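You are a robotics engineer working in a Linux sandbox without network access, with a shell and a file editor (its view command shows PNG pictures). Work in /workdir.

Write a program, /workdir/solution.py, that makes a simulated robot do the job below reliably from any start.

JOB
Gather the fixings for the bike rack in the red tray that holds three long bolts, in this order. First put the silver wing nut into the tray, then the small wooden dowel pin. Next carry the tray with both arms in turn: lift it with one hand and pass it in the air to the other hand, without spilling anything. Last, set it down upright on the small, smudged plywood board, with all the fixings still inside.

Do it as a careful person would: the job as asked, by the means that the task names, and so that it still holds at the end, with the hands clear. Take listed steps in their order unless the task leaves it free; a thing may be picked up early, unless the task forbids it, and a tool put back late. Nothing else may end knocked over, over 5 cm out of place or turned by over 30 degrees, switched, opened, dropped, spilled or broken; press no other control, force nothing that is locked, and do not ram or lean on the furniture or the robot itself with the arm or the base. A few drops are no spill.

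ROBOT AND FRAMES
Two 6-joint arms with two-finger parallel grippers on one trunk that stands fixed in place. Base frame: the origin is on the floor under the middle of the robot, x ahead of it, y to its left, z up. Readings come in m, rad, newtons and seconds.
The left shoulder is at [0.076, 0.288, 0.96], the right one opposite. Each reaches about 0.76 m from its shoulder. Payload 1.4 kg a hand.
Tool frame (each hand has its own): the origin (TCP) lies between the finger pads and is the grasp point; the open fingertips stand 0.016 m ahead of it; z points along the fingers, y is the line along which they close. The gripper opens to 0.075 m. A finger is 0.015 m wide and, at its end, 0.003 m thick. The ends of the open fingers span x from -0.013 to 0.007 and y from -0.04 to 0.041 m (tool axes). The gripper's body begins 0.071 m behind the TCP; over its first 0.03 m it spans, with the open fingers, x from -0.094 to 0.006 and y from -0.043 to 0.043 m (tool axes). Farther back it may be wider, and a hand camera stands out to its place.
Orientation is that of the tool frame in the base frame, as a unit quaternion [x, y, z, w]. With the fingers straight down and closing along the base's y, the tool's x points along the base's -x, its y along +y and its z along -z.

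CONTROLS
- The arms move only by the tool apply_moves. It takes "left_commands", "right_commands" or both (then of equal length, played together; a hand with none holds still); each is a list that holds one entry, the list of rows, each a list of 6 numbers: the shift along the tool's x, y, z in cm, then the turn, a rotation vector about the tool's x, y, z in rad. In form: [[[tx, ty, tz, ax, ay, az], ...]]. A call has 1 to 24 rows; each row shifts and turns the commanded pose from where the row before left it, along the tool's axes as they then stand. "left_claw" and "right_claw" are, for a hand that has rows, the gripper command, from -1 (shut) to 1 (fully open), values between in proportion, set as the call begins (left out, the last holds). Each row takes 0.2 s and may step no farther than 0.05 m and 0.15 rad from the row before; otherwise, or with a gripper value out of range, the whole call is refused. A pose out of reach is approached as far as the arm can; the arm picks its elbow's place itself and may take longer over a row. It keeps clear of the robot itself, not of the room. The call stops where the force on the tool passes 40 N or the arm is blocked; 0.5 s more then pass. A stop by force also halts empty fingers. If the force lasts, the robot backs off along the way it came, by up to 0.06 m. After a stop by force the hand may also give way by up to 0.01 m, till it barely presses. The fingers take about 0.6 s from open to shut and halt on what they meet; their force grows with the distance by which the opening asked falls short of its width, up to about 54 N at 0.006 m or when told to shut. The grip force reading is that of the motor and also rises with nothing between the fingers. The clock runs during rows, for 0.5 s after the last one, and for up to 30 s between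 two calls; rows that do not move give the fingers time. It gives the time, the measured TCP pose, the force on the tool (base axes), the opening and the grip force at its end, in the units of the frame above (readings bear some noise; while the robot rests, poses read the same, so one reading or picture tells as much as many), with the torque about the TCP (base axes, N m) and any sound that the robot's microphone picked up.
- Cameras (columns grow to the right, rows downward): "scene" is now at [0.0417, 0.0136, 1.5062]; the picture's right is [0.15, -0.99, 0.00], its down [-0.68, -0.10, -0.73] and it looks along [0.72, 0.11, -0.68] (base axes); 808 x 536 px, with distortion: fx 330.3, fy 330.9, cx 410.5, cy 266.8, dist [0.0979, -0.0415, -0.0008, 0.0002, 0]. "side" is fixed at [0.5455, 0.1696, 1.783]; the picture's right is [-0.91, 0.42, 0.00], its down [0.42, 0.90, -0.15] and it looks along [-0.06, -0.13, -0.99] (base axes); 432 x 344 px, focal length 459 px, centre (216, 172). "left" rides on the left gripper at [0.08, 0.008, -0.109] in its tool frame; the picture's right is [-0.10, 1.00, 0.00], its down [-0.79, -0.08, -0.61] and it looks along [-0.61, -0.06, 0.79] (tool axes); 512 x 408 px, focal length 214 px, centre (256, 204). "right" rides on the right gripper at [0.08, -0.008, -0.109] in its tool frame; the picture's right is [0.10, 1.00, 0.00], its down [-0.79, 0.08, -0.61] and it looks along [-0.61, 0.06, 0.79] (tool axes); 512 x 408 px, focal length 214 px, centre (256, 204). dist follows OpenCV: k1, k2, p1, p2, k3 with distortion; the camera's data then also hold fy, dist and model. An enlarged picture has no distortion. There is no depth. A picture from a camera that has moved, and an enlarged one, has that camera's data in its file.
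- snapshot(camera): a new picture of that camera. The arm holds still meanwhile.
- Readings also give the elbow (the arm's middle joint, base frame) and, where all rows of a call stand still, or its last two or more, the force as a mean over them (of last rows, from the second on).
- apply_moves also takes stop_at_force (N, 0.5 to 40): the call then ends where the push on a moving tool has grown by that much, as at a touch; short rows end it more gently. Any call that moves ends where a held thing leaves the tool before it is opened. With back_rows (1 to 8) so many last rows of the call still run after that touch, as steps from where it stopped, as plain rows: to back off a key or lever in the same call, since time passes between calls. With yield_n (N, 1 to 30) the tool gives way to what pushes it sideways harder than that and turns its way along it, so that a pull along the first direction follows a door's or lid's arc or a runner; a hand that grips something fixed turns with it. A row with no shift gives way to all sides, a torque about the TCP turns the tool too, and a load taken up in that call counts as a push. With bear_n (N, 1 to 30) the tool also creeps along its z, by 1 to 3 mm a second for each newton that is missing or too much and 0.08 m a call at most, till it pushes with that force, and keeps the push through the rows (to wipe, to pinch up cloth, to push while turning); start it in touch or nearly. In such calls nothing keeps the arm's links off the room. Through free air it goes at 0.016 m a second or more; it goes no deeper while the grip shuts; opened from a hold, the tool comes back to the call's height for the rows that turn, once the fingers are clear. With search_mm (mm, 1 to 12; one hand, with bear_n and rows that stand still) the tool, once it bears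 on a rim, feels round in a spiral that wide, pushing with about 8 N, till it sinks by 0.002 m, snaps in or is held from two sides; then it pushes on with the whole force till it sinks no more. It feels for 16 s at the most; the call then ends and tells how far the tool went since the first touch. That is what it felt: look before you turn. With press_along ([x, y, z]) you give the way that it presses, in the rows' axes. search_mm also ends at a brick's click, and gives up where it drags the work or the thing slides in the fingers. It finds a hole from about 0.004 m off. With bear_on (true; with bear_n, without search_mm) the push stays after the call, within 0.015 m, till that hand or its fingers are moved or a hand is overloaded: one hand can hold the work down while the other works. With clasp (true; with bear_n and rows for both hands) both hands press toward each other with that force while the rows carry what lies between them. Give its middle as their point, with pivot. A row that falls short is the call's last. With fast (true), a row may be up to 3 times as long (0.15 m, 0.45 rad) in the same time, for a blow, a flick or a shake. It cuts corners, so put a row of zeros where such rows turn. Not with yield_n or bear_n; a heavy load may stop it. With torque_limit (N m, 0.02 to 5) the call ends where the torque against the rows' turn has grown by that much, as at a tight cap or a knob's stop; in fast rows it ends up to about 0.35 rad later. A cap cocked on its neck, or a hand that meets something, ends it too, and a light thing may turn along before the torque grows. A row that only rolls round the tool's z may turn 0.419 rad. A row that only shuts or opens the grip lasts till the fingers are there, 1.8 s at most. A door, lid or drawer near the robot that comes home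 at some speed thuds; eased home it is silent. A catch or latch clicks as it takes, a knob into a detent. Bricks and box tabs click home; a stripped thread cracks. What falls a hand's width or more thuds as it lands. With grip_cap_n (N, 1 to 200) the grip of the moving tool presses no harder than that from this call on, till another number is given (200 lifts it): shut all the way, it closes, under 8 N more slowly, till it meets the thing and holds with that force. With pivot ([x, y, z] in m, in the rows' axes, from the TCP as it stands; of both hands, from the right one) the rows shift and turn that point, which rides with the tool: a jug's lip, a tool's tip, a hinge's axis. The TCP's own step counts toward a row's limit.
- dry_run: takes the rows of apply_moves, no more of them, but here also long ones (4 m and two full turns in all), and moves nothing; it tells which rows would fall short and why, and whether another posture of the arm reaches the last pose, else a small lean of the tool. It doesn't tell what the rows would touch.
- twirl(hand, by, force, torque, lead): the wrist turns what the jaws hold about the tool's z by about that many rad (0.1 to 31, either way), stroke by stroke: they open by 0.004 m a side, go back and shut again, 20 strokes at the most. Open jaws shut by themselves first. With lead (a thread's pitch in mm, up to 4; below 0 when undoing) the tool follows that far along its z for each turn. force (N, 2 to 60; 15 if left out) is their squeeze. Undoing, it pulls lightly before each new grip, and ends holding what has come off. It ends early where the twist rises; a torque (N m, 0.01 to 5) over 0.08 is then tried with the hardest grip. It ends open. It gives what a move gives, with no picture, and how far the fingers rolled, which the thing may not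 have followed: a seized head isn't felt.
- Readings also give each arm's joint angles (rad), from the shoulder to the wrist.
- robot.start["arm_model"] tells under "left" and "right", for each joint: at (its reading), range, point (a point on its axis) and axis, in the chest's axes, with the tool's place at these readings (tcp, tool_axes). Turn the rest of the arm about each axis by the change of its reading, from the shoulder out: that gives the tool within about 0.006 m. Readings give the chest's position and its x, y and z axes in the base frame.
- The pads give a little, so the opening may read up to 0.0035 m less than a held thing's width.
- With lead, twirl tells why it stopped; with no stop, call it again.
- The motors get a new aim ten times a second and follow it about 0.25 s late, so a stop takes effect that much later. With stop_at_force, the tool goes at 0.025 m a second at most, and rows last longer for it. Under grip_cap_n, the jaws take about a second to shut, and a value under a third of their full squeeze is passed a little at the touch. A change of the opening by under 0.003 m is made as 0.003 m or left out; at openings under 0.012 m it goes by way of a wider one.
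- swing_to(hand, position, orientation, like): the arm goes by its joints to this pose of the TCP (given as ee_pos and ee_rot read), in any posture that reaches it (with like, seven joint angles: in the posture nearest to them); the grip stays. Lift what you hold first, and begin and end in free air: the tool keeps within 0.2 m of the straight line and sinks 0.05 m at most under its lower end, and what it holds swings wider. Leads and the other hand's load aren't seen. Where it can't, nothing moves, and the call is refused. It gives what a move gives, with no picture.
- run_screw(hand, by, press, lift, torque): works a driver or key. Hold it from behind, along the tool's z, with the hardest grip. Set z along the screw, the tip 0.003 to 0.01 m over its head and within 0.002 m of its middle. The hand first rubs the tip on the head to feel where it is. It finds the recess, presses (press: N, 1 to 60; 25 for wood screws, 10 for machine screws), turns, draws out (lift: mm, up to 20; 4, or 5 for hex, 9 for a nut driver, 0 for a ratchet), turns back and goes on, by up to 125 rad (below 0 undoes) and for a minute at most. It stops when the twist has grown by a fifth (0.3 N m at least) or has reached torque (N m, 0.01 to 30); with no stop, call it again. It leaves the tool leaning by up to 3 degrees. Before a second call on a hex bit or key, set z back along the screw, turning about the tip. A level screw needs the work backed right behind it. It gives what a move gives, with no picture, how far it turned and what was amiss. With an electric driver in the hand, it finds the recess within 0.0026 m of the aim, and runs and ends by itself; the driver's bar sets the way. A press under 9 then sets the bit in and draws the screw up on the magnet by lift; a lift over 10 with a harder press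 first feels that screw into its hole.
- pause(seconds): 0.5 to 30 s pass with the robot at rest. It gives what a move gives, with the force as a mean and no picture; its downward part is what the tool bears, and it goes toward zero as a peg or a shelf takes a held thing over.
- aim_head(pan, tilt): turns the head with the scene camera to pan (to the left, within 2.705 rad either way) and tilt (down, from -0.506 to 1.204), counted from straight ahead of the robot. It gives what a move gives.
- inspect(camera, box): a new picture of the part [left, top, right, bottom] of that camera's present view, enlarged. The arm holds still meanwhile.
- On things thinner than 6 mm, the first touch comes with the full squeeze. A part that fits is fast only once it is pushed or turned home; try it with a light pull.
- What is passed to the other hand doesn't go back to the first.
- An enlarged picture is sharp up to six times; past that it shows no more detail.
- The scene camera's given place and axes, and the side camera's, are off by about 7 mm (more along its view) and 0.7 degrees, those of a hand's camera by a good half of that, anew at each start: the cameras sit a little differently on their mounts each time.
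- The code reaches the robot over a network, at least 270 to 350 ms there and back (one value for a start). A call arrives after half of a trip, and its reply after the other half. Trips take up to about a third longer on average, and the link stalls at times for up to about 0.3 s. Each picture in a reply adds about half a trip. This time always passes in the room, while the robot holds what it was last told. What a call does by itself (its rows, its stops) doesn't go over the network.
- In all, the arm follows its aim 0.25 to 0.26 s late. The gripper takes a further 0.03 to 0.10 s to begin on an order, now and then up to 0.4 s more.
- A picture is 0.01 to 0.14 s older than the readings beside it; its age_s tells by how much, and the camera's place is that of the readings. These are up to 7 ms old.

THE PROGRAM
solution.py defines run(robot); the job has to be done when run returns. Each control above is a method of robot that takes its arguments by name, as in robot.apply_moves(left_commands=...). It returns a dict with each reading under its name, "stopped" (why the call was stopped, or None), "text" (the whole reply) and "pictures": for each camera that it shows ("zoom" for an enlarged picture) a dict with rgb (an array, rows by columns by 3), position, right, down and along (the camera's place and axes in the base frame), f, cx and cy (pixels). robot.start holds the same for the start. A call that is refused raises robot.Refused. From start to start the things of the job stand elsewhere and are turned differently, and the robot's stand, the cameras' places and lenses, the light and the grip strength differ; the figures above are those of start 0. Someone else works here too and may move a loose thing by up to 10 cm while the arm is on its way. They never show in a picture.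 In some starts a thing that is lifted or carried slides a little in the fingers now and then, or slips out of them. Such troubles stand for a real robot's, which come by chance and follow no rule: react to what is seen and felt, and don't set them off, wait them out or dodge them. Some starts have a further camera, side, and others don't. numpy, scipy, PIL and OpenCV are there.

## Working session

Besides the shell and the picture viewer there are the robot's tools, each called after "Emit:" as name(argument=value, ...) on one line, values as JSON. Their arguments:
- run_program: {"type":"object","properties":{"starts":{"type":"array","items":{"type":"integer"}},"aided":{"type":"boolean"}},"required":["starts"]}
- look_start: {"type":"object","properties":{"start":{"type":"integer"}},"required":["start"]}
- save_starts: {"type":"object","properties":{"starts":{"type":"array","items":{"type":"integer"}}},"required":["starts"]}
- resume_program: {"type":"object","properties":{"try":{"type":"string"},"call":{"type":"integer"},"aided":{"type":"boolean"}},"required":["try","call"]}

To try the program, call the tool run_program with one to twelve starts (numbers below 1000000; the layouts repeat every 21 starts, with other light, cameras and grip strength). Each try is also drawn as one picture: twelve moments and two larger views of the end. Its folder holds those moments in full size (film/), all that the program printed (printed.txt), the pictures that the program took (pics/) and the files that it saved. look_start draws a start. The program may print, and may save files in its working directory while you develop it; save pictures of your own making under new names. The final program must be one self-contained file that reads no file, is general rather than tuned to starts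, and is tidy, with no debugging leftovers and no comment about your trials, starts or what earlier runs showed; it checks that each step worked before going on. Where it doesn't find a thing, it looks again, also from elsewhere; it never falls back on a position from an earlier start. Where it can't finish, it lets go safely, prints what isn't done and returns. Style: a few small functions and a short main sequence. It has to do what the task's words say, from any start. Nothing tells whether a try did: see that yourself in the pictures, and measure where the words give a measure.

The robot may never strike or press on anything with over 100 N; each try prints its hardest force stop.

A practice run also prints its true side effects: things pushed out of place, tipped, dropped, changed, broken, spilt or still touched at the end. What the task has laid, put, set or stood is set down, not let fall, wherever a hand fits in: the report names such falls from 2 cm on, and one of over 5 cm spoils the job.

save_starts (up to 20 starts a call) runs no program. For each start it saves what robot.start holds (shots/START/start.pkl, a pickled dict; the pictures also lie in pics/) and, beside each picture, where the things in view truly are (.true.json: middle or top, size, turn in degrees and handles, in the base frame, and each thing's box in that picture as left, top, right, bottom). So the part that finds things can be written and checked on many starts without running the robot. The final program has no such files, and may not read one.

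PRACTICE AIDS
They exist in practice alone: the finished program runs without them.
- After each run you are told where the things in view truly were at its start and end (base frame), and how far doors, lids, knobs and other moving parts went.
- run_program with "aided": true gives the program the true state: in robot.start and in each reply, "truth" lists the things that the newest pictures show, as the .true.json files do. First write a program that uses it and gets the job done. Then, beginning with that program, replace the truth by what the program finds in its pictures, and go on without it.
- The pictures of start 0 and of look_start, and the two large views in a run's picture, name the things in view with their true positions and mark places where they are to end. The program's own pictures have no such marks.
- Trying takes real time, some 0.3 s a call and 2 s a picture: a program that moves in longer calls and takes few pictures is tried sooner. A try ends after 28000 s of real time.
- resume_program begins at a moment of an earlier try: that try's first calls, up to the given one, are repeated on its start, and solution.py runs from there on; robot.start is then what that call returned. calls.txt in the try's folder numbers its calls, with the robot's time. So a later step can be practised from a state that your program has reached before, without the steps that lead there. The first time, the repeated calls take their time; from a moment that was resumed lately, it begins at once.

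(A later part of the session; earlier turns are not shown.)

```bash
cd /workdir; mkdir -p tools view; cat > tools/summ.py <<'E'
import json,pickle,glob
for s in range(40):
    d=pickle.load(open(f'shots/{s}/start.pkl','rb'))
    T={}
    for f in glob.glob(f'shots/{s}/pics/*.true.json'):
        for t in json.load(open(f))['things']: T[t['name']]=t
    print(s,'L',d['left_ee_pos'],'R',d['right_ee_pos'],d['head pan, tilt'],d['chest position'], list(d['pictures']), d['pictures']['scene']['rgb'].shape, d['pictures']['scene']['f'], d['pictures']['left']['f'])
    for n,t in sorted(T.items()): print('    ',n,t['centre'],t['size'],t['yaw'],t['tilt'],t['foot_top_z'])
E
python3 tools/summ.py
```

```text
0 L [0.2304, 0.1461, 1.0341] R [0.268, -0.056, 0.9932] [0.154, 0.752] [0.0001, -0.0001, 0.9599] ['scene', 'right', 'left', 'side'] (536, 808, 3) 330.3 213.9
     bolt tray [0.587, 0.252, 0.782] [0.16, 0.11, 0.04] -117.0 0 [0.762, 0.802]
     dowel pin [0.549, 0.029, 0.767] [0.04, 0.01, 0.01] 102.0 0 [0.762, 0.772]
     long bolt [0.561, 0.262, 0.773] [0.105, 0.015, 0.013] -117.0 0 [0.766, 0.779]
     rough plywood blank [0.628, -0.113, 0.771] [0.14, 0.09, 0.018] -136.0 0 [0.762, 0.78]
     wing nut [0.604, 0.082, 0.772] [0.038, 0.012, 0.019] 129.0 0 [0.762, 0.781]
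1 L [0.2982, 0.1494, 1.0213] R [0.285, -0.4285, 0.9922] [-0.222, 0.948] [-0.0001, 0.0002, 0.9599] ['scene', 'right', 'left', 'side'] (536, 808, 3) 403.6 213.9
     bolt tray [0.56, 0.191, 0.782] [0.16, 0.11, 0.04] 67.0 0 [0.762, 0.802]
     dowel pin [0.423, 0.243, 0.767] [0.04, 0.01, 0.01] 57.0 0 [0.762, 0.772]
     long bolt [0.587, 0.182, 0.773] [0.105, 0.015, 0.013] 67.0 0 [0.766, 0.779]
     rough plywood blank [0.594, -0.179, 0.771] [0.14, 0.09, 0.018] -136.0 0 [0.762, 0.78]
     wing nut [0.535, -0.02, 0.772] [0.038, 0.012, 0.019] 59.0 0 [0.762, 0.781]
2 L [0.3203, 0.23, 0.993] R [0.261, -0.082, 0.9932] [-0.202, 1.084] [0.0, -0.0, 0.9601] ['scene', 'right', 'left', 'side'] (536, 808, 3) 316.8 213.9
     bolt tray [0.674, 0.163, 0.782] [0.16, 0.11, 0.04] -97.0 0 [0.762, 0.802]
     dowel pin [0.55, 0.241, 0.767] [0.04, 0.01, 0.01] 32.0 0 [0.762, 0.772]
     long bolt [0.702, 0.157, 0.773] [0.105, 0.015, 0.013] -97.0 0 [0.766, 0.779]
     rough plywood blank [0.543, -0.076, 0.771] [0.14, 0.09, 0.018] -3.0 0 [0.762, 0.78]
     wing nut [0.567, 0.032, 0.772] [0.038, 0.012, 0.019] 12.0 0 [0.762, 0.781]
3 L [0.2626, 0.0726, 1.025] R [0.3141, -0.1148, 0.9938] [-0.202, 0.859] [0.0, -0.0, 0.9601] ['scene', 'right', 'left', 'side'] (536, 808, 3) 355.0 213.9
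     bolt tray [0.629, 0.117, 0.782] [0.16, 0.11, 0.04] -95.0 0 [0.762, 0.802]
     dowel pin [0.459, -0.017, 0.767] [0.04, 0.01, 0.01] -15.0 0 [0.762, 0.772]
     long bolt [0.629, 0.119, 0.773] [0.105, 0.015, 0.013] 85.0 0 [0.766, 0.779]
     rough plywood blank [0.509, -0.27, 0.771] [0.14, 0.09, 0.018] -71.0 0 [0.762, 0.78]
     wing nut [0.545, -0.044, 0.772] [0.038, 0.012, 0.019] -48.0 0 [0.762, 0.781]
4 L [0.2942, 0.1571, 1.0199] R [0.2611, -0.0816, 0.9936] [-0.25, 0.827] [-0.0001, 0.0001, 0.96] ['scene', 'right', 'left', 'side'] (536, 808, 3) 382.8 213.9
     bolt tray [0.583, 0.14, 0.782] [0.16, 0.11, 0.04] 101.0 0 [0.762, 0.802]
     dowel pin [0.486, 0.16, 0.767] [0.04, 0.01, 0.01] 62.0 0 [0.762, 0.772]
     long bolt [0.61, 0.148, 0.773] [0.105, 0.015, 0.013] 101.0 0 [0.766, 0.779]
     rough plywood blank [0.496, -0.163, 0.771] [0.14, 0.09, 0.018] -8.0 0 [0.762, 0.78]
     wing nut [0.537, -0.03, 0.772] [0.038, 0.012, 0.019] 125.0 0 [0.762, 0.781]
5 L [0.3206, 0.2295, 1.0302] R [0.2655, -0.0647, 0.993] [0.204, 0.892] [-0.0001, 0.0001, 0.9601] ['scene', 'right', 'left', 'side'] (536, 808, 3) 361.2 213.9
     bolt tray [0.597, 0.149, 0.782] [0.16, 0.11, 0.04] -172.0 0 [0.762, 0.802]
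     dowel pin [0.461, 0.305, 0.767] [0.04, 0.01, 0.01] 133.0 0 [0.762, 0.772]
     long bolt [0.599, 0.121, 0.773] [0.105, 0.015, 0.013] -172.0 0 [0.766, 0.779]
     rough plywood blank [0.583, -0.113, 0.771] [0.14, 0.09, 0.018] -50.0 0 [0.762, 0.78]
     wing nut [0.456, 0.103, 0.772] [0.038, 0.012, 0.019] 95.0 0 [0.762, 0.781]
6 L [0.2897, 0.1648, 0.9938] R [0.259, -0.089, 0.9929] [-0.084, 1.012] [-0.0001, -0.0001, 0.96] ['scene', 'right', 'left', 'side'] (536, 808, 3) 353.9 213.9
     bolt tray [0.581, 0.208, 0.782] [0.16, 0.11, 0.04] 50.0 0 [0.762, 0.802]
     dowel pin [0.457, 0.164, 0.767] [0.04, 0.01, 0.01] -132.0 0 [0.762, 0.772]
     long bolt [0.604, 0.192, 0.773] [0.105, 0.015, 0.013] 50.0 0 [0.766, 0.779]
     rough plywood blank [0.568, -0.145, 0.771] [0.14, 0.09, 0.018] 160.0 0 [0.762, 0.78]
     wing nut [0.533, 0.016, 0.772] [0.038, 0.012, 0.019] 109.0 0 [0.762, 0.781]
7 L [0.3319, 0.2651, 0.9936] R [0.2675, -0.0501, 0.9927] [0.075, 0.857] [0.0001, -0.0001, 0.96] ['scene', 'right', 'left', 'side'] (536, 808, 3) 339.9 213.9
     bolt tray [0.548, 0.168, 0.782] [0.16, 0.11, 0.04] -26.0 0 [0.762, 0.802]
     dowel pin [0.401, 0.177, 0.767] [0.04, 0.01, 0.01] -32.0 0 [0.762, 0.772]
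     long bolt [0.546, 0.169, 0.773] [0.105, 0.015, 0.013] 154.0 0 [0.766, 0.779]
     pencil [0.68, 0.15, 0.766] [0.172, 0.008, 0.008] -78.0 0 [0.762, 0.77]
     rough plywood blank [0.494, -0.114, 0.771] [0.14, 0.09, 0.018] 148.0 0 [0.762, 0.78]
     wing nut [0.397, 0.062, 0.772] [0.038, 0.012, 0.019] -68.0 0 [0.762, 0.781]
8 L [0.3209, 0.2271, 0.9934] R [0.3132, -0.1137, 0.9943] [-0.138, 0.956] [-0.0001, 0.0001, 0.96] ['scene', 'right', 'left', 'side'] (536, 808, 3) 378.5 213.9
     bolt tray [0.483, 0.217, 0.782] [0.16, 0.11, 0.04] 177.0 0 [0.762, 0.802]
     dowel pin [0.553, 0.048, 0.767] [0.04, 0.01, 0.01] 121.0 0 [0.762, 0.772]
     long bolt [0.482, 0.245, 0.773] [0.105, 0.015, 0.013] 177.0 0 [0.766, 0.779]
     pencil [0.68, 0.1, 0.766] [0.172, 0.008, 0.008] -78.0 0 [0.762, 0.77]
     rough plywood blank [0.557, -0.278, 0.771] [0.14, 0.09, 0.018] 47.0 0 [0.762, 0.78]
     wing nut [0.464, 0.092, 0.772] [0.038, 0.012, 0.019] 157.0 0 [0.762, 0.781]
9 L [0.3009, 0.2546, 0.9931] R [0.2716, -0.0206, 0.9938] [0.29, 0.693] [0.0, -0.0, 0.96] ['scene', 'right', 'left', 'side'] (536, 808, 3) 365.8 213.9
     bolt tray [0.66, 0.236, 0.782] [0.16, 0.11, 0.04] 176.0 0 [0.762, 0.802]
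     dowel pin [0.49, 0.228, 0.767] [0.04, 0.01, 0.01] -67.0 0 [0.762, 0.772]
     long bolt [0.66, 0.264, 0.773] [0.105, 0.015, 0.013] 176.0 0 [0.766, 0.779]
     rough plywood blank [0.63, -0.046, 0.771] [0.14, 0.09, 0.018] -110.0 0 [0.762, 0.78]
     wing nut [0.549, 0.133, 0.772] [0.038, 0.012, 0.019] 110.0 0 [0.762, 0.781]
10 L [0.299, 0.1465, 0.9936] R [0.2798, -0.4379, 1.0142] [-0.098, 1.068] [0.0002, -0.0001, 0.9599] ['scene', 'right', 'left', 'side'] (536, 808, 3) 315.1 213.9
     bolt tray [0.562, 0.147, 0.782] [0.16, 0.11, 0.04] 0.0 0 [0.762, 0.802]
     dowel pin [0.439, 0.25, 0.767] [0.04, 0.01, 0.01] 73.0 0 [0.762, 0.772]
     long bolt [0.56, 0.147, 0.773] [0.105, 0.015, 0.013] 180.0 0 [0.766, 0.779]
     pencil [0.68, 0.15, 0.766] [0.172, 0.008, 0.008] -78.0 0 [0.762, 0.77]
     rough plywood blank [0.574, -0.201, 0.771] [0.14, 0.09, 0.018] -51.0 0 [0.762, 0.78]
     wing nut [0.46, -0.036, 0.772] [0.038, 0.012, 0.019] -16.0 0 [0.762, 0.781]
11 L [0.318, 0.2283, 1.0197] R [0.2713, -0.0434, 1.0177] [0.295, 0.962] [-0.0002, -0.0001, 0.96] ['scene', 'right', 'left', 'side'] (536, 808, 3) 362.2 213.9
     bolt tray [0.525, 0.307, 0.782] [0.16, 0.11, 0.04] -127.0 0 [0.762, 0.802]
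     dowel pin [0.505, 0.082, 0.767] [0.04, 0.01, 0.01] 81.0 0 [0.762, 0.772]
     long bolt [0.546, 0.288, 0.773] [0.105, 0.015, 0.013] -127.0 0 [0.766, 0.779]
     rough plywood blank [0.492, -0.063, 0.771] [0.14, 0.09, 0.018] 27.0 0 [0.762, 0.78]
     wing nut [0.543, 0.11, 0.772] [0.038, 0.012, 0.019] 65.0 0 [0.762, 0.781]
12 L [0.3278, 0.2188, 0.9931] R [0.2611, -0.084, 0.9936] [-0.253, 1.114] [0.0, -0.0, 0.96] ['scene', 'right', 'left', 'side'] (536, 808, 3) 341.9 213.9
     bolt tray [0.605, 0.214, 0.782] [0.16, 0.11, 0.04] 95.0 0 [0.762, 0.802]
     dowel pin [0.465, 0.225, 0.767] [0.04, 0.01, 0.01] -31.0 0 [0.762, 0.772]
     long bolt [0.633, 0.219, 0.773] [0.105, 0.015, 0.013] 96.0 0 [0.766, 0.779]
     rough plywood blank [0.5, -0.274, 0.771] [0.14, 0.09, 0.018] -143.0 0 [0.762, 0.78]
     wing nut [0.543, -0.012, 0.772] [0.038, 0.012, 0.019] 8.0 0 [0.762, 0.781]
13 L [0.2914, 0.3266, 0.9922] R [0.3053, -0.384, 0.9905] [-0.017, 0.826] [-0.0002, 0.0, 0.96] ['scene', 'right', 'left', 'side'] (536, 808, 3) 329.2 213.9
     bolt tray [0.528, 0.351, 0.782] [0.16, 0.11, 0.04] -75.0 0 [0.762, 0.802]
     dowel pin [0.426, 0.214, 0.767] [0.04, 0.01, 0.01] 146.0 0 [0.762, 0.772]
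     long bolt [0.556, 0.356, 0.773] [0.105, 0.015, 0.013] -75.0 0 [0.766, 0.779]
     rough plywood blank [0.43, -0.123, 0.771] [0.14, 0.09, 0.018] 78.0 0 [0.762, 0.78]
     wing nut [0.407, 0.059, 0.772] [0.038, 0.012, 0.019] 4.0 0 [0.762, 0.781]
14 L [0.2974, 0.1541, 0.9933] R [0.2618, -0.0789, 0.9935] [-0.061, 0.96] [-0.0, 0.0002, 0.96] ['scene', 'right', 'left', 'side'] (536, 808, 3) 359.3 213.9
     bolt tray [0.528, 0.114, 0.782] [0.16, 0.11, 0.04] 0.0 0 [0.762, 0.802]
     dowel pin [0.471, 0.2, 0.767] [0.04, 0.01, 0.01] 159.0 0 [0.762, 0.772]
     long bolt [0.53, 0.086, 0.773] [0.105, 0.015, 0.013] 0.0 0 [0.766, 0.779]
     rough plywood blank [0.636, -0.23, 0.771] [0.14, 0.09, 0.018] -86.0 0 [0.762, 0.78]
     wing nut [0.575, -0.058, 0.772] [0.038, 0.012, 0.019] -55.0 0 [0.762, 0.781]
15 L [0.2895, 0.1641, 0.9933] R [0.2669, -0.0604, 0.9937] [0.133, 1.073] [0.0002, 0.0001, 0.9599] ['scene', 'right', 'left', 'side'] (536, 808, 3) 398.2 213.9
     bolt tray [0.58, 0.164, 0.782] [0.16, 0.11, 0.04] -104.0 0 [0.762, 0.802]
     dowel pin [0.449, 0.222, 0.767] [0.04, 0.01, 0.01] 73.0 0 [0.762, 0.772]
     long bolt [0.607, 0.155, 0.773] [0.105, 0.015, 0.013] -104.0 0 [0.766, 0.779]
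     rough plywood blank [0.533, -0.188, 0.771] [0.14, 0.09, 0.018] -107.0 0 [0.762, 0.78]
     wing nut [0.465, 0.072, 0.772] [0.038, 0.012, 0.019] 63.0 0 [0.762, 0.781]
16 L [0.2825, 0.2756, 0.993] R [0.2663, -0.0565, 0.993] [0.106, 0.819] [0.0001, 0.0002, 0.9598] ['scene', 'right', 'left', 'side'] (536, 808, 3) 402.5 213.9
     bolt tray [0.579, 0.284, 0.782] [0.16, 0.11, 0.04] -64.0 0 [0.762, 0.802]
     dowel pin [0.467, 0.234, 0.767] [0.04, 0.01, 0.01] -83.0 0 [0.762, 0.772]
     long bolt [0.605, 0.294, 0.773] [0.105, 0.015, 0.013] -64.0 0 [0.766, 0.779]
     rough plywood blank [0.586, -0.107, 0.771] [0.14, 0.09, 0.018] 56.0 0 [0.762, 0.78]
     wing nut [0.588, 0.138, 0.772] [0.038, 0.012, 0.019] -124.0 0 [0.762, 0.781]
17 L [0.3305, 0.2169, 0.9931] R [0.269, -0.0491, 0.9932] [-0.251, 0.904] [0.0, -0.0001, 0.9601] ['scene', 'right', 'left', 'side'] (536, 808, 3) 369.0 213.9
     bolt tray [0.664, 0.182, 0.782] [0.16, 0.11, 0.04] -96.0 0 [0.762, 0.802]
     dowel pin [0.511, 0.21, 0.767] [0.04, 0.01, 0.01] 1.0 0 [0.762, 0.772]
     long bolt [0.692, 0.177, 0.773] [0.105, 0.015, 0.013] -96.0 0 [0.766, 0.779]
     rough plywood blank [0.658, -0.207, 0.771] [0.14, 0.09, 0.018] 43.0 0 [0.762, 0.78]
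     wing nut [0.517, 0.092, 0.772] [0.038, 0.012, 0.019] -70.0 0 [0.762, 0.781]
18 L [0.2611, 0.0826, 1.0279] R [0.25, -0.1057, 1.0213] [-0.353, 1.108] [-0.0, -0.0, 0.96] ['scene', 'right', 'left', 'side'] (536, 808, 3) 358.2 213.9
     bolt tray [0.591, 0.16, 0.782] [0.16, 0.11, 0.04] 121.0 0 [0.762, 0.802]
     dowel pin [0.439, 0.017, 0.767] [0.04, 0.01, 0.01] -110.0 0 [0.762, 0.772]
     long bolt [0.614, 0.176, 0.773] [0.105, 0.015, 0.013] 121.0 0 [0.766, 0.779]
     rough plywood blank [0.54, -0.323, 0.771] [0.14, 0.09, 0.018] -30.0 0 [0.762, 0.78]
     wing nut [0.485, -0.04, 0.772] [0.038, 0.012, 0.019] -93.0 0 [0.762, 0.781]
19 L [0.3003, 0.2573, 0.9931] R [0.2715, -0.021, 0.9939] [-0.122, 1.04] [0.0001, 0.0002, 0.9601] ['scene', 'right', 'left', 'side'] (536, 808, 3) 320.5 213.9
     bolt tray [0.592, 0.115, 0.782] [0.16, 0.11, 0.04] -168.0 0 [0.762, 0.802]
     dowel pin [0.514, 0.364, 0.767] [0.04, 0.01, 0.01] -14.0 0 [0.762, 0.772]
     long bolt [0.595, 0.087, 0.773] [0.105, 0.015, 0.013] -168.0 0 [0.766, 0.779]
     rough plywood blank [0.648, -0.106, 0.771] [0.14, 0.09, 0.018] -19.0 0 [0.762, 0.78]
     wing nut [0.497, 0.273, 0.772] [0.038, 0.012, 0.019] 99.0 0 [0.762, 0.781]
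20 L [0.2726, 0.2836, 0.9926] R [0.273, -0.0056, 0.9948] [0.026, 0.894] [0.0002, -0.0, 0.96] ['scene', 'right', 'left', 'side'] (536, 808, 3) 400.0 213.9
     bolt tray [0.448, 0.343, 0.782] [0.16, 0.11, 0.04] 67.0 0 [0.762, 0.802]
     dowel pin [0.503, 0.177, 0.767] [0.04, 0.01, 0.01] -147.0 0 [0.762, 0.772]
     long bolt [0.475, 0.334, 0.773] [0.105, 0.015, 0.013] 67.0 0 [0.766, 0.779]
     rough plywood blank [0.425, -0.151, 0.771] [0.14, 0.09, 0.018] -100.0 0 [0.762, 0.78]
     wing nut [0.536, 0.082, 0.772] [0.038, 0.012, 0.019] -27.0 0 [0.762, 0.781]
21 L [0.3104, 0.2426, 0.9927] R [0.2685, -0.0443, 0.9937] [0.464, 1.045] [0.0, -0.0001, 0.9601] ['scene', 'right', 'left', 'side'] (536, 808, 3) 319.1 213.9
     bolt tray [0.587, 0.252, 0.782] [0.16, 0.11, 0.04] -117.0 0 [0.762, 0.802]
     dowel pin [0.549, 0.029, 0.767] [0.04, 0.01, 0.01] 102.0 0 [0.762, 0.772]
     long bolt [0.611, 0.237, 0.773] [0.105, 0.015, 0.013] -117.0 0 [0.766, 0.779]
     rough plywood blank [0.628, -0.113, 0.771] [0.14, 0.09, 0.018] -136.0 0 [0.762, 0.78]
     wing nut [0.604, 0.082, 0.772] [0.038, 0.012, 0.019] 129.0 0 [0.762, 0.781]
22 L [0.2884, 0.1687, 0.9933] R [0.2849, -0.4288, 0.992] [0.119, 1.011] [-0.0001, 0.0001, 0.9602] ['scene', 'right', 'left', 'side'] (536, 808, 3) 348.1 213.9
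     bolt tray [0.56, 0.191, 0.782] [0.16, 0.11, 0.04] 67.0 0 [0.762, 0.802]
     dowel pin [0.423, 0.243, 0.767] [0.04, 0.01, 0.01] 57.0 0 [0.762, 0.772]
     long bolt [0.587, 0.182, 0.773] [0.105, 0.015, 0.013] 67.0 0 [0.766, 0.779]
     rough plywood blank [0.594, -0.179, 0.771] [0.14, 0.09, 0.018] -136.0 0 [0.762, 0.78]
     wing nut [0.535, -0.02, 0.772] [0.038, 0.012, 0.019] 59.0 0 [0.762, 0.781]
23 L [0.3329, 0.2131, 0.9932] R [0.2653, -0.0657, 0.9935] [-0.225, 1.093] [0.0, 0.0001, 0.9601] ['scene', 'right', 'left', 'side'] (536, 808, 3) 357.4 213.9
     bolt tray [0.674, 0.163, 0.782] [0.16, 0.11, 0.04] -97.0 0 [0.762, 0.802]
     dowel pin [0.55, 0.241, 0.767] [0.04, 0.01, 0.01] 32.0 0 [0.762, 0.772]
     long bolt [0.702, 0.157, 0.773] [0.105, 0.015, 0.013] -97.0 0 [0.766, 0.779]
     rough plywood blank [0.543, -0.076, 0.771] [0.14, 0.09, 0.018] -3.0 0 [0.762, 0.78]
     wing nut [0.567, 0.032, 0.772] [0.038, 0.012, 0.019] 12.0 0 [0.762, 0.781]
24 L [0.2585, 0.0863, 0.9939] R [0.2997, -0.1487, 0.9934] [-0.344, 0.993] [-0.0001, -0.0001, 0.9599] ['scene', 'right', 'left', 'side'] (536, 808, 3) 376.5 213.9
     bolt tray [0.629, 0.117, 0.782] [0.16, 0.11, 0.04] -95.0 0 [0.762, 0.802]
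     dowel pin [0.459, -0.017, 0.767] [0.04, 0.01, 0.01] -15.0 0 [0.762, 0.772]
     long bolt [0.629, 0.119, 0.773] [0.105, 0.015, 0.013] 85.0 0 [0.766, 0.779]
     rough plywood blank [0.509, -0.27, 0.771] [0.14, 0.09, 0.018] -71.0 0 [0.762, 0.78]
     wing nut [0.545, -0.044, 0.772] [0.038, 0.012, 0.019] -48.0 0 [0.762, 0.781]
25 L [0.2901, 0.1692, 0.994] R [0.3151, -0.1131, 0.9937] [0.077, 0.925] [-0.0001, -0.0, 0.9599] ['scene', 'right', 'left', 'side'] (536, 808, 3) 317.4 213.9
     bolt tray [0.583, 0.14, 0.782] [0.16, 0.11, 0.04] 101.0 0 [0.762, 0.802]
     dowel pin [0.486, 0.16, 0.767] [0.04, 0.01, 0.01] 62.0 0 [0.762, 0.772]
     long bolt [0.61, 0.148, 0.773] [0.105, 0.015, 0.013] 101.0 0 [0.766, 0.779]
     rough plywood blank [0.496, -0.163, 0.771] [0.14, 0.09, 0.018] -8.0 0 [0.762, 0.78]
     wing nut [0.537, -0.03, 0.772] [0.038, 0.012, 0.019] 125.0 0 [0.762, 0.781]
26 L [0.3124, 0.2415, 0.993] R [0.2628, -0.0729, 0.9935] [0.438, 1.063] [0.0001, 0.0, 0.96] ['scene', 'right', 'left', 'side'] (536, 808, 3) 358.6 213.9
     bolt tray [0.597, 0.149, 0.782] [0.16, 0.11, 0.04] -172.0 0 [0.762, 0.802]
     dowel pin [0.461, 0.305, 0.767] [0.04, 0.01, 0.01] 133.0 0 [0.762, 0.772]
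     long bolt [0.599, 0.121, 0.773] [0.105, 0.015, 0.013] -172.0 0 [0.766, 0.779]
     rough plywood blank [0.583, -0.113, 0.771] [0.14, 0.09, 0.018] -50.0 0 [0.762, 0.78]
     wing nut [0.456, 0.103, 0.772] [0.038, 0.012, 0.019] 95.0 0 [0.762, 0.781]
27 L [0.3288, 0.22, 0.9939] R [0.286, -0.427, 0.992] [0.169, 0.911] [0.0, 0.0, 0.96] ['scene', 'right', 'left', 'side'] (536, 808, 3) 374.3 213.9
     bolt tray [0.581, 0.208, 0.782] [0.16, 0.11, 0.04] 50.0 0 [0.762, 0.802]
     dowel pin [0.457, 0.164, 0.767] [0.04, 0.01, 0.01] -132.0 0 [0.762, 0.772]
     long bolt [0.604, 0.192, 0.773] [0.105, 0.015, 0.013] 50.0 0 [0.766, 0.779]
     rough plywood blank [0.568, -0.145, 0.771] [0.14, 0.09, 0.018] 160.0 0 [0.762, 0.78]
     wing nut [0.533, 0.016, 0.772] [0.038, 0.012, 0.019] 109.0 0 [0.762, 0.781]
28 L [0.2893, 0.1655, 0.9934] R [0.2698, -0.0392, 0.9933] [0.161, 0.976] [-0.0, -0.0003, 0.9599] ['scene', 'right', 'left', 'side'] (536, 808, 3) 389.4 213.9
     bolt tray [0.548, 0.168, 0.782] [0.16, 0.11, 0.04] -26.0 0 [0.762, 0.802]
     dowel pin [0.401, 0.177, 0.767] [0.04, 0.01, 0.01] -32.0 0 [0.762, 0.772]
     long bolt [0.563, 0.192, 0.773] [0.105, 0.015, 0.013] -26.0 0 [0.766, 0.779]
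     rough plywood blank [0.494, -0.114, 0.771] [0.14, 0.09, 0.018] 148.0 0 [0.762, 0.78]
     wing nut [0.397, 0.062, 0.772] [0.038, 0.012, 0.019] -68.0 0 [0.762, 0.781]
29 L [0.2993, 0.1446, 0.9937] R [0.3107, -0.1202, 0.9943] [0.164, 0.962] [0.0, 0.0, 0.96] ['scene', 'right', 'left', 'side'] (536, 808, 3) 325.2 213.9
     bolt tray [0.483, 0.217, 0.782] [0.16, 0.11, 0.04] 177.0 0 [0.762, 0.802]
     dowel pin [0.553, 0.048, 0.767] [0.04, 0.01, 0.01] 121.0 0 [0.762, 0.772]
     long bolt [0.482, 0.245, 0.773] [0.105, 0.015, 0.013] 177.0 0 [0.766, 0.779]
     pencil [0.68, 0.1, 0.766] [0.172, 0.008, 0.008] -78.0 0 [0.762, 0.77]
     rough plywood blank [0.557, -0.278, 0.771] [0.14, 0.09, 0.018] 47.0 0 [0.762, 0.78]
     wing nut [0.464, 0.092, 0.772] [0.038, 0.012, 0.019] 157.0 0 [0.762, 0.781]
30 L [0.308, 0.2463, 1.022] R [0.2681, -0.0557, 0.9939] [0.161, 0.993] [-0.0, 0.0, 0.9599] ['scene', 'right', 'left', 'side'] (536, 808, 3) 394.4 213.9
     bolt tray [0.66, 0.236, 0.782] [0.16, 0.11, 0.04] 176.0 0 [0.762, 0.802]
     dowel pin [0.49, 0.228, 0.767] [0.04, 0.01, 0.01] -67.0 0 [0.762, 0.772]
     long bolt [0.66, 0.264, 0.773] [0.105, 0.015, 0.013] 176.0 0 [0.766, 0.779]
     rough plywood blank [0.63, -0.046, 0.771] [0.14, 0.09, 0.018] -110.0 0 [0.762, 0.78]
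     wing nut [0.549, 0.133, 0.772] [0.038, 0.012, 0.019] 110.0 0 [0.762, 0.781]
31 L [0.3221, 0.2301, 1.0165] R [0.2795, -0.4376, 0.9909] [0.161, 1.049] [-0.0, 0.0001, 0.9599] ['scene', 'right', 'left', 'side'] (536, 808, 3) 378.8 213.9
     bolt tray [0.562, 0.147, 0.782] [0.16, 0.11, 0.04] 0.0 0 [0.762, 0.802]
     dowel pin [0.439, 0.25, 0.767] [0.04, 0.01, 0.01] 74.0 0 [0.762, 0.772]
     long bolt [0.564, 0.119, 0.773] [0.105, 0.015, 0.013] 0.0 0 [0.766, 0.779]
     pencil [0.68, 0.15, 0.766] [0.172, 0.008, 0.008] -78.0 0 [0.762, 0.77]
     rough plywood blank [0.574, -0.201, 0.771] [0.14, 0.09, 0.018] -51.0 0 [0.762, 0.78]
     wing nut [0.46, -0.036, 0.772] [0.038, 0.012, 0.019] -16.0 0 [0.762, 0.781]
32 L [0.2945, 0.2584, 0.9936] R [0.27, -0.0443, 0.9936] [0.051, 1.028] [-0.0, -0.0002, 0.9601] ['scene', 'right', 'left', 'side'] (536, 808, 3) 361.4 213.9
     bolt tray [0.525, 0.307, 0.782] [0.16, 0.11, 0.04] -127.0 0 [0.762, 0.802]
     dowel pin [0.505, 0.082, 0.767] [0.04, 0.01, 0.01] 81.0 0 [0.762, 0.772]
     long bolt [0.546, 0.288, 0.773] [0.105, 0.015, 0.013] -127.0 0 [0.766, 0.779]
     rough plywood blank [0.492, -0.063, 0.771] [0.14, 0.09, 0.018] 27.0 0 [0.762, 0.78]
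     wing nut [0.543, 0.11, 0.772] [0.038, 0.012, 0.019] 65.0 0 [0.762, 0.781]
33 L [0.284, 0.1737, 0.9932] R [0.2807, -0.4329, 0.9914] [-0.031, 1.061] [0.0001, 0.0, 0.9601] ['scene', 'right', 'left', 'side'] (536, 808, 3) 403.6 213.9
     bolt tray [0.605, 0.214, 0.782] [0.16, 0.11, 0.04] 95.0 0 [0.762, 0.802]
     dowel pin [0.465, 0.225, 0.767] [0.04, 0.01, 0.01] -31.0 0 [0.762, 0.772]
     long bolt [0.633, 0.219, 0.773] [0.105, 0.015, 0.013] 96.0 0 [0.766, 0.779]
     rough plywood blank [0.5, -0.274, 0.771] [0.14, 0.09, 0.018] -143.0 0 [0.762, 0.78]
     wing nut [0.543, -0.012, 0.772] [0.038, 0.012, 0.019] 8.0 0 [0.762, 0.781]
34 L [0.2994, 0.2525, 0.992] R [0.3055, -0.384, 0.99] [0.452, 1.037] [0.0001, -0.0, 0.9601] ['scene', 'right', 'left', 'side'] (536, 808, 3) 384.5 213.9
     bolt tray [0.528, 0.351, 0.782] [0.16, 0.11, 0.04] -75.0 0 [0.762, 0.802]
     dowel pin [0.426, 0.214, 0.767] [0.04, 0.01, 0.01] 146.0 0 [0.762, 0.772]
     long bolt [0.556, 0.356, 0.773] [0.105, 0.015, 0.013] -75.0 0 [0.766, 0.779]
     rough plywood blank [0.43, -0.123, 0.771] [0.14, 0.09, 0.018] 78.0 0 [0.762, 0.78]
     wing nut [0.407, 0.059, 0.772] [0.038, 0.012, 0.019] 4.0 0 [0.762, 0.781]
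35 L [0.3054, 0.1332, 0.9939] R [0.3134, -0.1121, 0.9935] [-0.04, 0.874] [0.0, -0.0, 0.9601] ['scene', 'right', 'left', 'side'] (536, 808, 3) 336.1 213.9
     bolt tray [0.528, 0.114, 0.782] [0.16, 0.11, 0.04] 0.0 0 [0.762, 0.802]
     dowel pin [0.471, 0.2, 0.767] [0.04, 0.01, 0.01] 159.0 0 [0.762, 0.772]
     long bolt [0.53, 0.086, 0.773] [0.105, 0.015, 0.013] 0.0 0 [0.766, 0.779]
     rough plywood blank [0.636, -0.23, 0.771] [0.14, 0.09, 0.018] -86.0 0 [0.762, 0.78]
     wing nut [0.575, -0.058, 0.772] [0.038, 0.012, 0.019] -55.0 0 [0.762, 0.781]
36 L [0.3123, 0.2406, 0.9931] R [0.2658, -0.0658, 0.9934] [0.01, 1.127] [0.0002, -0.0, 0.9601] ['scene', 'right', 'left', 'side'] (536, 808, 3) 374.3 213.9
     bolt tray [0.58, 0.164, 0.782] [0.16, 0.11, 0.04] -104.0 0 [0.762, 0.802]
     dowel pin [0.449, 0.222, 0.767] [0.04, 0.01, 0.01] 73.0 0 [0.762, 0.772]
     long bolt [0.607, 0.155, 0.773] [0.105, 0.015, 0.013] -104.0 0 [0.766, 0.779]
     rough plywood blank [0.533, -0.188, 0.771] [0.14, 0.09, 0.018] -107.0 0 [0.762, 0.78]
     wing nut [0.465, 0.072, 0.772] [0.038, 0.012, 0.019] 63.0 0 [0.762, 0.781]
37 L [0.3255, 0.224, 0.9938] R [0.2689, -0.0401, 0.9927] [-0.086, 0.92] [-0.0, 0.0, 0.9599] ['scene', 'right', 'left', 'side'] (536, 808, 3) 318.6 213.9
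     bolt tray [0.579, 0.284, 0.782] [0.16, 0.11, 0.04] -64.0 0 [0.762, 0.802]
     dowel pin [0.467, 0.234, 0.767] [0.04, 0.01, 0.01] -83.0 0 [0.762, 0.772]
     long bolt [0.605, 0.294, 0.773] [0.105, 0.015, 0.013] -64.0 0 [0.766, 0.779]
     rough plywood blank [0.586, -0.107, 0.771] [0.14, 0.09, 0.018] 56.0 0 [0.762, 0.78]
     wing nut [0.588, 0.138, 0.772] [0.038, 0.012, 0.019] -124.0 0 [0.762, 0.781]
38 L [0.3003, 0.1492, 0.9933] R [0.265, -0.0693, 0.993] [-0.122, 0.838] [0.0, 0.0, 0.9599] ['scene', 'right', 'left', 'side'] (536, 808, 3) 347.0 213.9
     bolt tray [0.664, 0.182, 0.782] [0.16, 0.11, 0.04] -96.0 0 [0.762, 0.802]
     dowel pin [0.511, 0.21, 0.767] [0.04, 0.01, 0.01] 1.0 0 [0.762, 0.772]
     long bolt [0.664, 0.184, 0.773] [0.105, 0.015, 0.013] 84.0 0 [0.766, 0.779]
     rough plywood blank [0.658, -0.207, 0.771] [0.14, 0.09, 0.018] 43.0 0 [0.762, 0.78]
     wing nut [0.517, 0.092, 0.772] [0.038, 0.012, 0.019] -70.0 0 [0.762, 0.781]
39 L [0.306, 0.1306, 0.9936] R [0.3111, -0.1169, 0.9935] [-0.058, 0.925] [0.0, -0.0001, 0.9601] ['scene', 'right', 'left', 'side'] (536, 808, 3) 400.7 213.9
     bolt tray [0.591, 0.16, 0.782] [0.16, 0.11, 0.04] 121.0 0 [0.762, 0.802]
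     dowel pin [0.439, 0.017, 0.767] [0.04, 0.01, 0.01] -110.0 0 [0.762, 0.772]
     long bolt [0.614, 0.176, 0.773] [0.105, 0.015, 0.013] 121.0 0 [0.766, 0.779]
     rough plywood blank [0.54, -0.323, 0.771] [0.14, 0.09, 0.018] -30.0 0 [0.762, 0.78]
     wing nut [0.485, -0.04, 0.772] [0.038, 0.012, 0.019] -93.0 0 [0.762, 0.781]
```

```bash
cd /workdir; cat > tools/mont.py <<'E'
import sys,cv2,numpy as np
def mont(files,out,cols,scale=1,labels=None):
    ims=[cv2.imread(f) if isinstance(f,str) else f for f in files]
    ims=[cv2.resize(i,None,fx=scale,fy=scale,interpolation=cv2.INTER_AREA if scale<1 else cv2.INTER_CUBIC) for i in ims]
    h=max(i.shape[0] for i in ims); w=max(i.shape[1] for i in ims)
    rows=(len(ims)+cols-1)//cols
    M=np.zeros((rows*h,cols*w,3),np.uint8)
    for k,i in enumerate(ims):
        r,c=divmod(k,cols); M[r*h:r*h+i.shape[0],c*w:c*w+i.shape[1]]=i
        lab=labels[k] if labels else (files[k][-28:] if isinstance(files[k],str) else str(k))
        cv2.putText(M,lab,(c*w+3,r*h+14),0,0.45,(0,255,255),1)
    cv2.imwrite(out,M)
if __name__=='__main__':
    mont(sys.argv[4:],sys.argv[1],int(sys.argv[2]),float(sys.argv[3]))
E
python3 tools/mont.py view/side.png 4 1 $(for i in $(seq 0 11); do echo shots/$i/pics/000_side.png; done)
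python3 tools/mont.py view/side2.png 4 1 $(for i in $(seq 12 23); do echo shots/$i/pics/000_side.png; done)
python3 tools/mont.py view/scene.png 3 0.75 $(for i in $(seq 1 9); do echo shots/$i/pics/000_scene.png; done)
```

```text
(no output)
```

View /workdir/view/side.png

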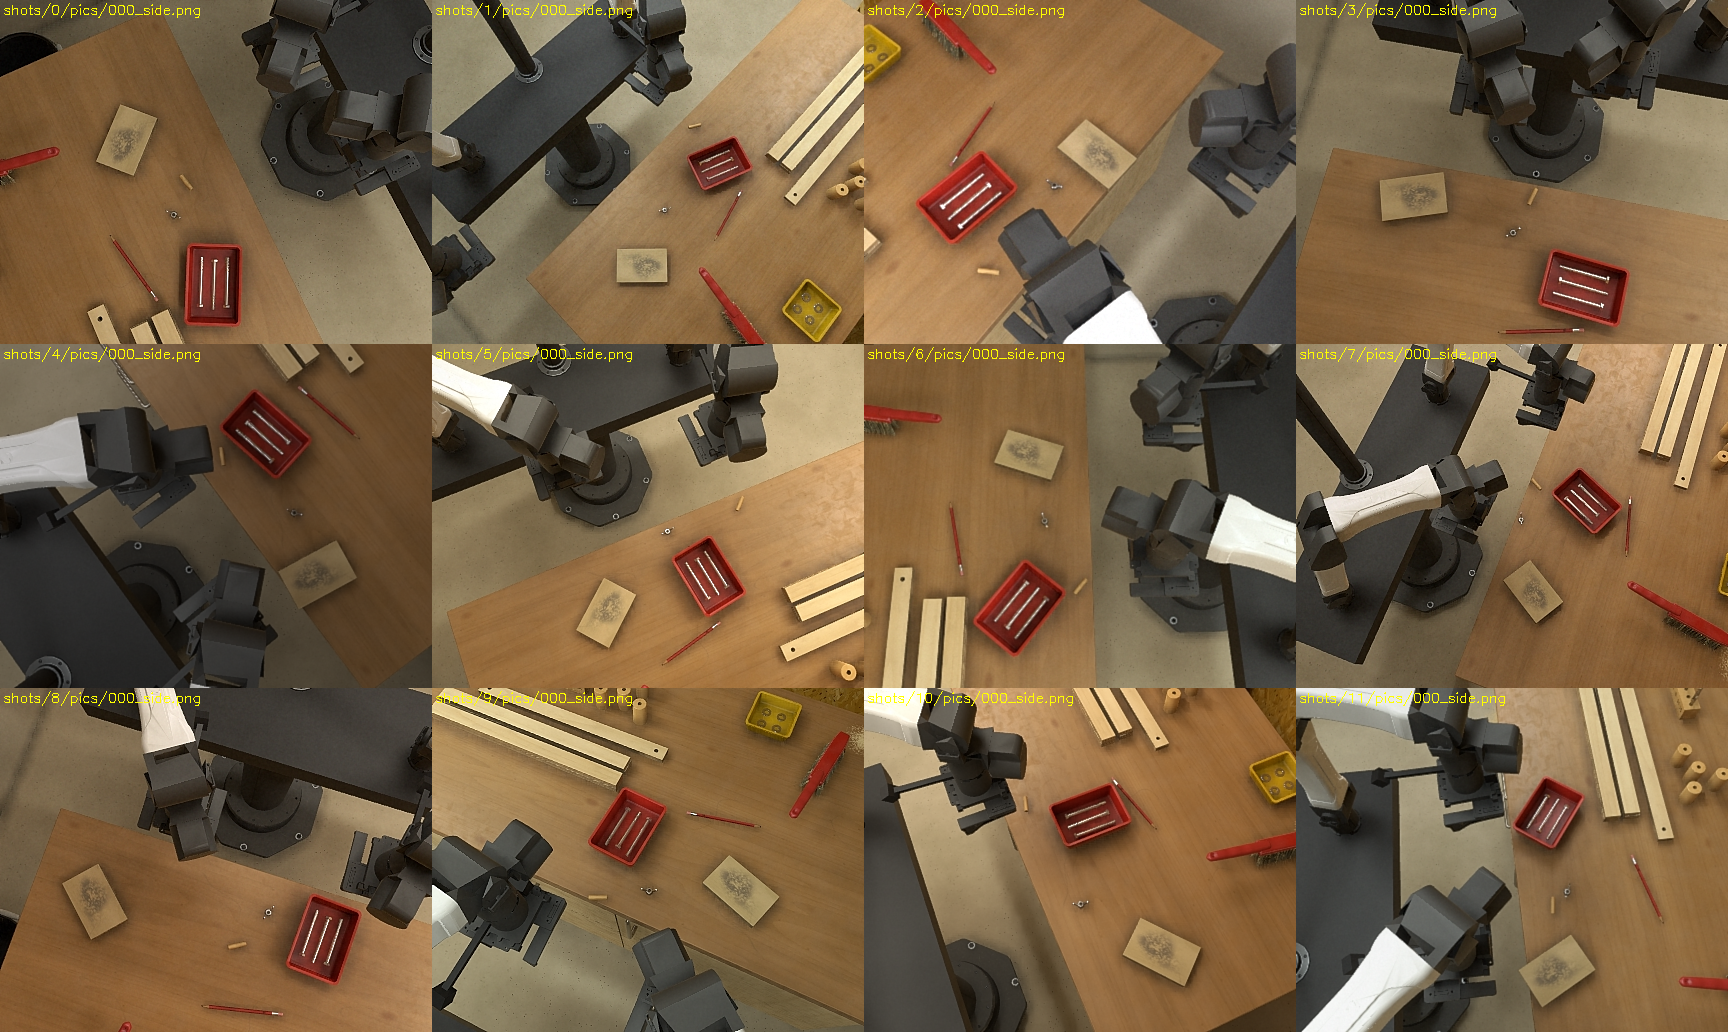

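View /workdir/view/scene.png

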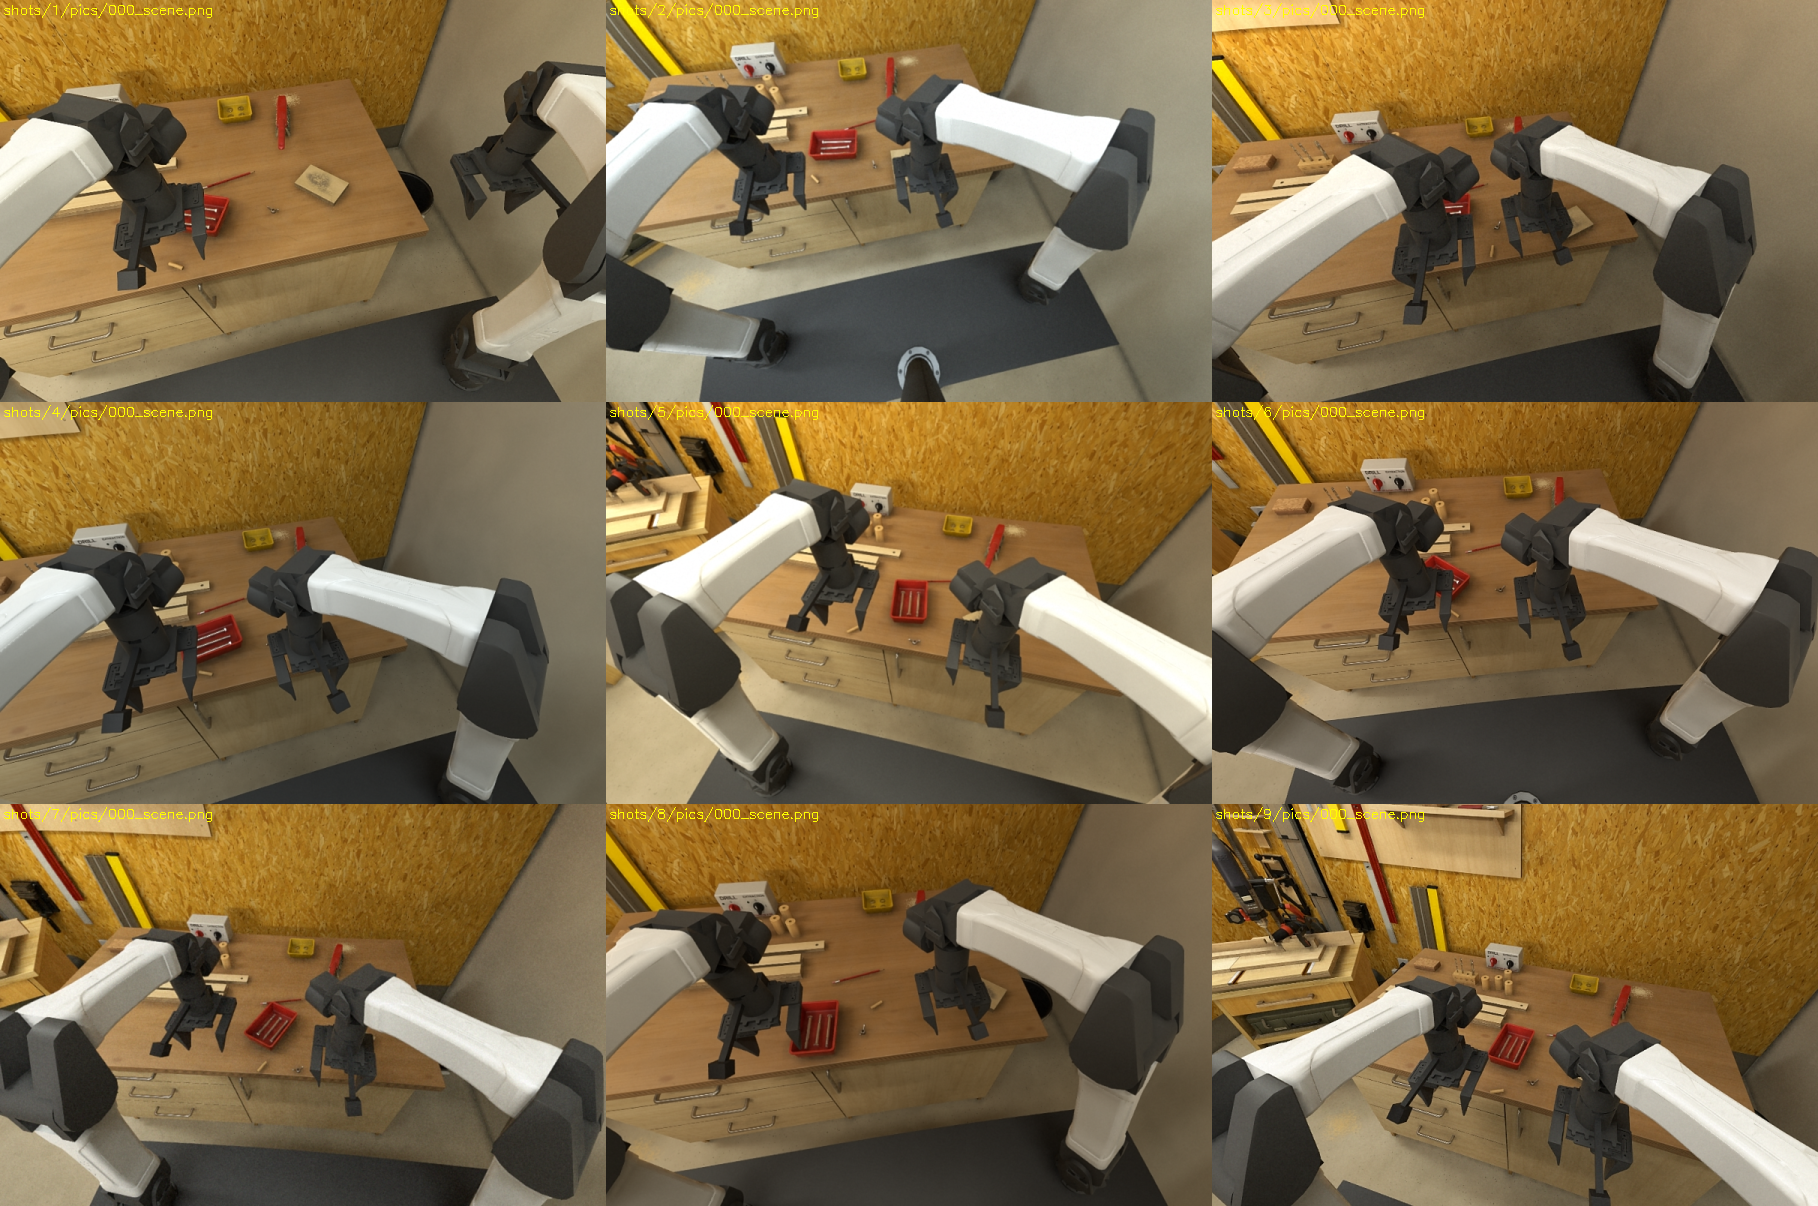

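```bash
cd /workdir; cat > solution.py <<'E'
import numpy as np, pickle
from scipy.spatial.transform import Rotation as Rot

def pose(r,h):
    return np.array(r[h+'_ee_pos']), Rot.from_quat(r[h+'_ee_rot']).as_matrix()
def rows(p0,R0,p1,R1,step=0.03,astep=0.12):
    rv=Rot.from_matrix(R0.T@R1).as_rotvec()
    n=int(max(1,np.ceil(np.linalg.norm(p1-p0)/step),np.ceil(np.linalg.norm(rv)/astep)))
    out=[];R=R0
    for i in range(n):
        out.append(list(100*R.T@(p1-p0)/n)+list(rv/n))
        R=R@Rot.from_rotvec(rv/n).as_matrix()
    return [[float(x) for x in r] for r in out]
def down(yaw,tilt=0):
    return Rot.from_euler('z',yaw).as_matrix()@Rot.from_euler('y',-tilt).as_matrix()@np.diag([-1.,1,-1])
def run(robot):
    r=robot.start
    T={t['name']:t for t in r['truth']} if isinstance(r['truth'],list) else r['truth']
    print(r['truth'])
    cmd={h:pose(r,h) for h in ('left','right')}
    def go(h,p,R,**k):
        rr=rows(*cmd[h],np.array(p,float),R)
        r=robot.apply_moves(**{h+'_commands':[rr]},**k)
        cmd[h]=(np.array(p,float),R)
        pm,Rm=pose(r,h)
        print(h,'go',np.round(p,4),'err mm',np.round(1000*(pm-p),1),'deg',np.round(np.degrees(Rot.from_matrix(Rm@R.T).as_rotvec()),2),r['stopped'],r[h+'_ft_force'],list(r['pictures']),r['time'])
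        return r
    r=go('left',[0.27,0.52,1.03],down(0.3))
    print(r['text'])
    r=go('right',[0.27,-0.52,1.03],down(-0.3))
    for i in range(3):
        r=robot.apply_moves(left_commands=[[[0,0,0,0,0,0]]]); print(r['left_ee_pos'],r['left_ee_rot'])
    r=robot.aim_head(pan=0.0,tilt=0.95); print(r['text'], list(r['pictures']))
    r=robot.snapshot(camera='scene'); print(r['text'], list(r['pictures']))
    cam=r['pictures']['scene']
    def proj(cam,P):
        d=np.array(P)-cam['position']; z=d@cam['along']
        return np.array([cam['cx']+cam['f']*(d@cam['right'])/z,cam['cy']+cam['f']*(d@cam['down'])/z])
    for n,w in (('wing nut',40),('dowel pin',40),('bolt tray',70),('rough plywood blank',70)):
        u=proj(cam,T[n]['centre'])
        z=robot.inspect(camera='scene',box=[int(u[0]-w),int(u[1]-w),int(u[0]+w),int(u[1]+w)])
        print(z['text'],{k:(v if k!='rgb' else v.shape) for k,v in z['pictures']['zoom'].items()})
    z=robot.inspect(camera='scene',box=[250,150,560,350])
    print(z['text'],{k:(v if k!='rgb' else v.shape) for k,v in z['pictures']['zoom'].items()})
    d=robot.dry_run(left_commands=[rows(*cmd['left'],np.array([0.7,0.1,0.8]),down(0),step=0.1)])
    print(d)
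    for n in ('wing nut','dowel pin','bolt tray'):
        c=np.array(T[n]['centre'])
        for hz in (0.14,0.07):
            r=go('left',[c[0]-0.02,c[1],0.762+hz],down(-0.3,0.35))
            r=robot.snapshot(camera='left')
            print(r['truth'])
        z=robot.inspect(camera='left',box=[156,104,356,304])
        print(z['text'],{k:(v if k!='rgb' else v.shape) for k,v in z['pictures']['zoom'].items()})
        r=go('left',[c[0]-0.02,c[1],0.762+0.14],down(-0.3,0.35))
    for cl in (0,-0.5,-1):
        r=robot.apply_moves(left_commands=[[[0,0,0,0,0,0]]*4],left_claw=cl); print(r['text'])
        r=robot.snapshot(camera='left')
    r=robot.snapshot(camera='scene')
    u=proj(r['pictures']['scene'],r['left_ee_pos'])
    z=robot.inspect(camera='scene',box=[int(u[0]-100),int(u[1]-140),int(u[0]+100),int(u[1]+60)])
E
```

```text
(no output)
```

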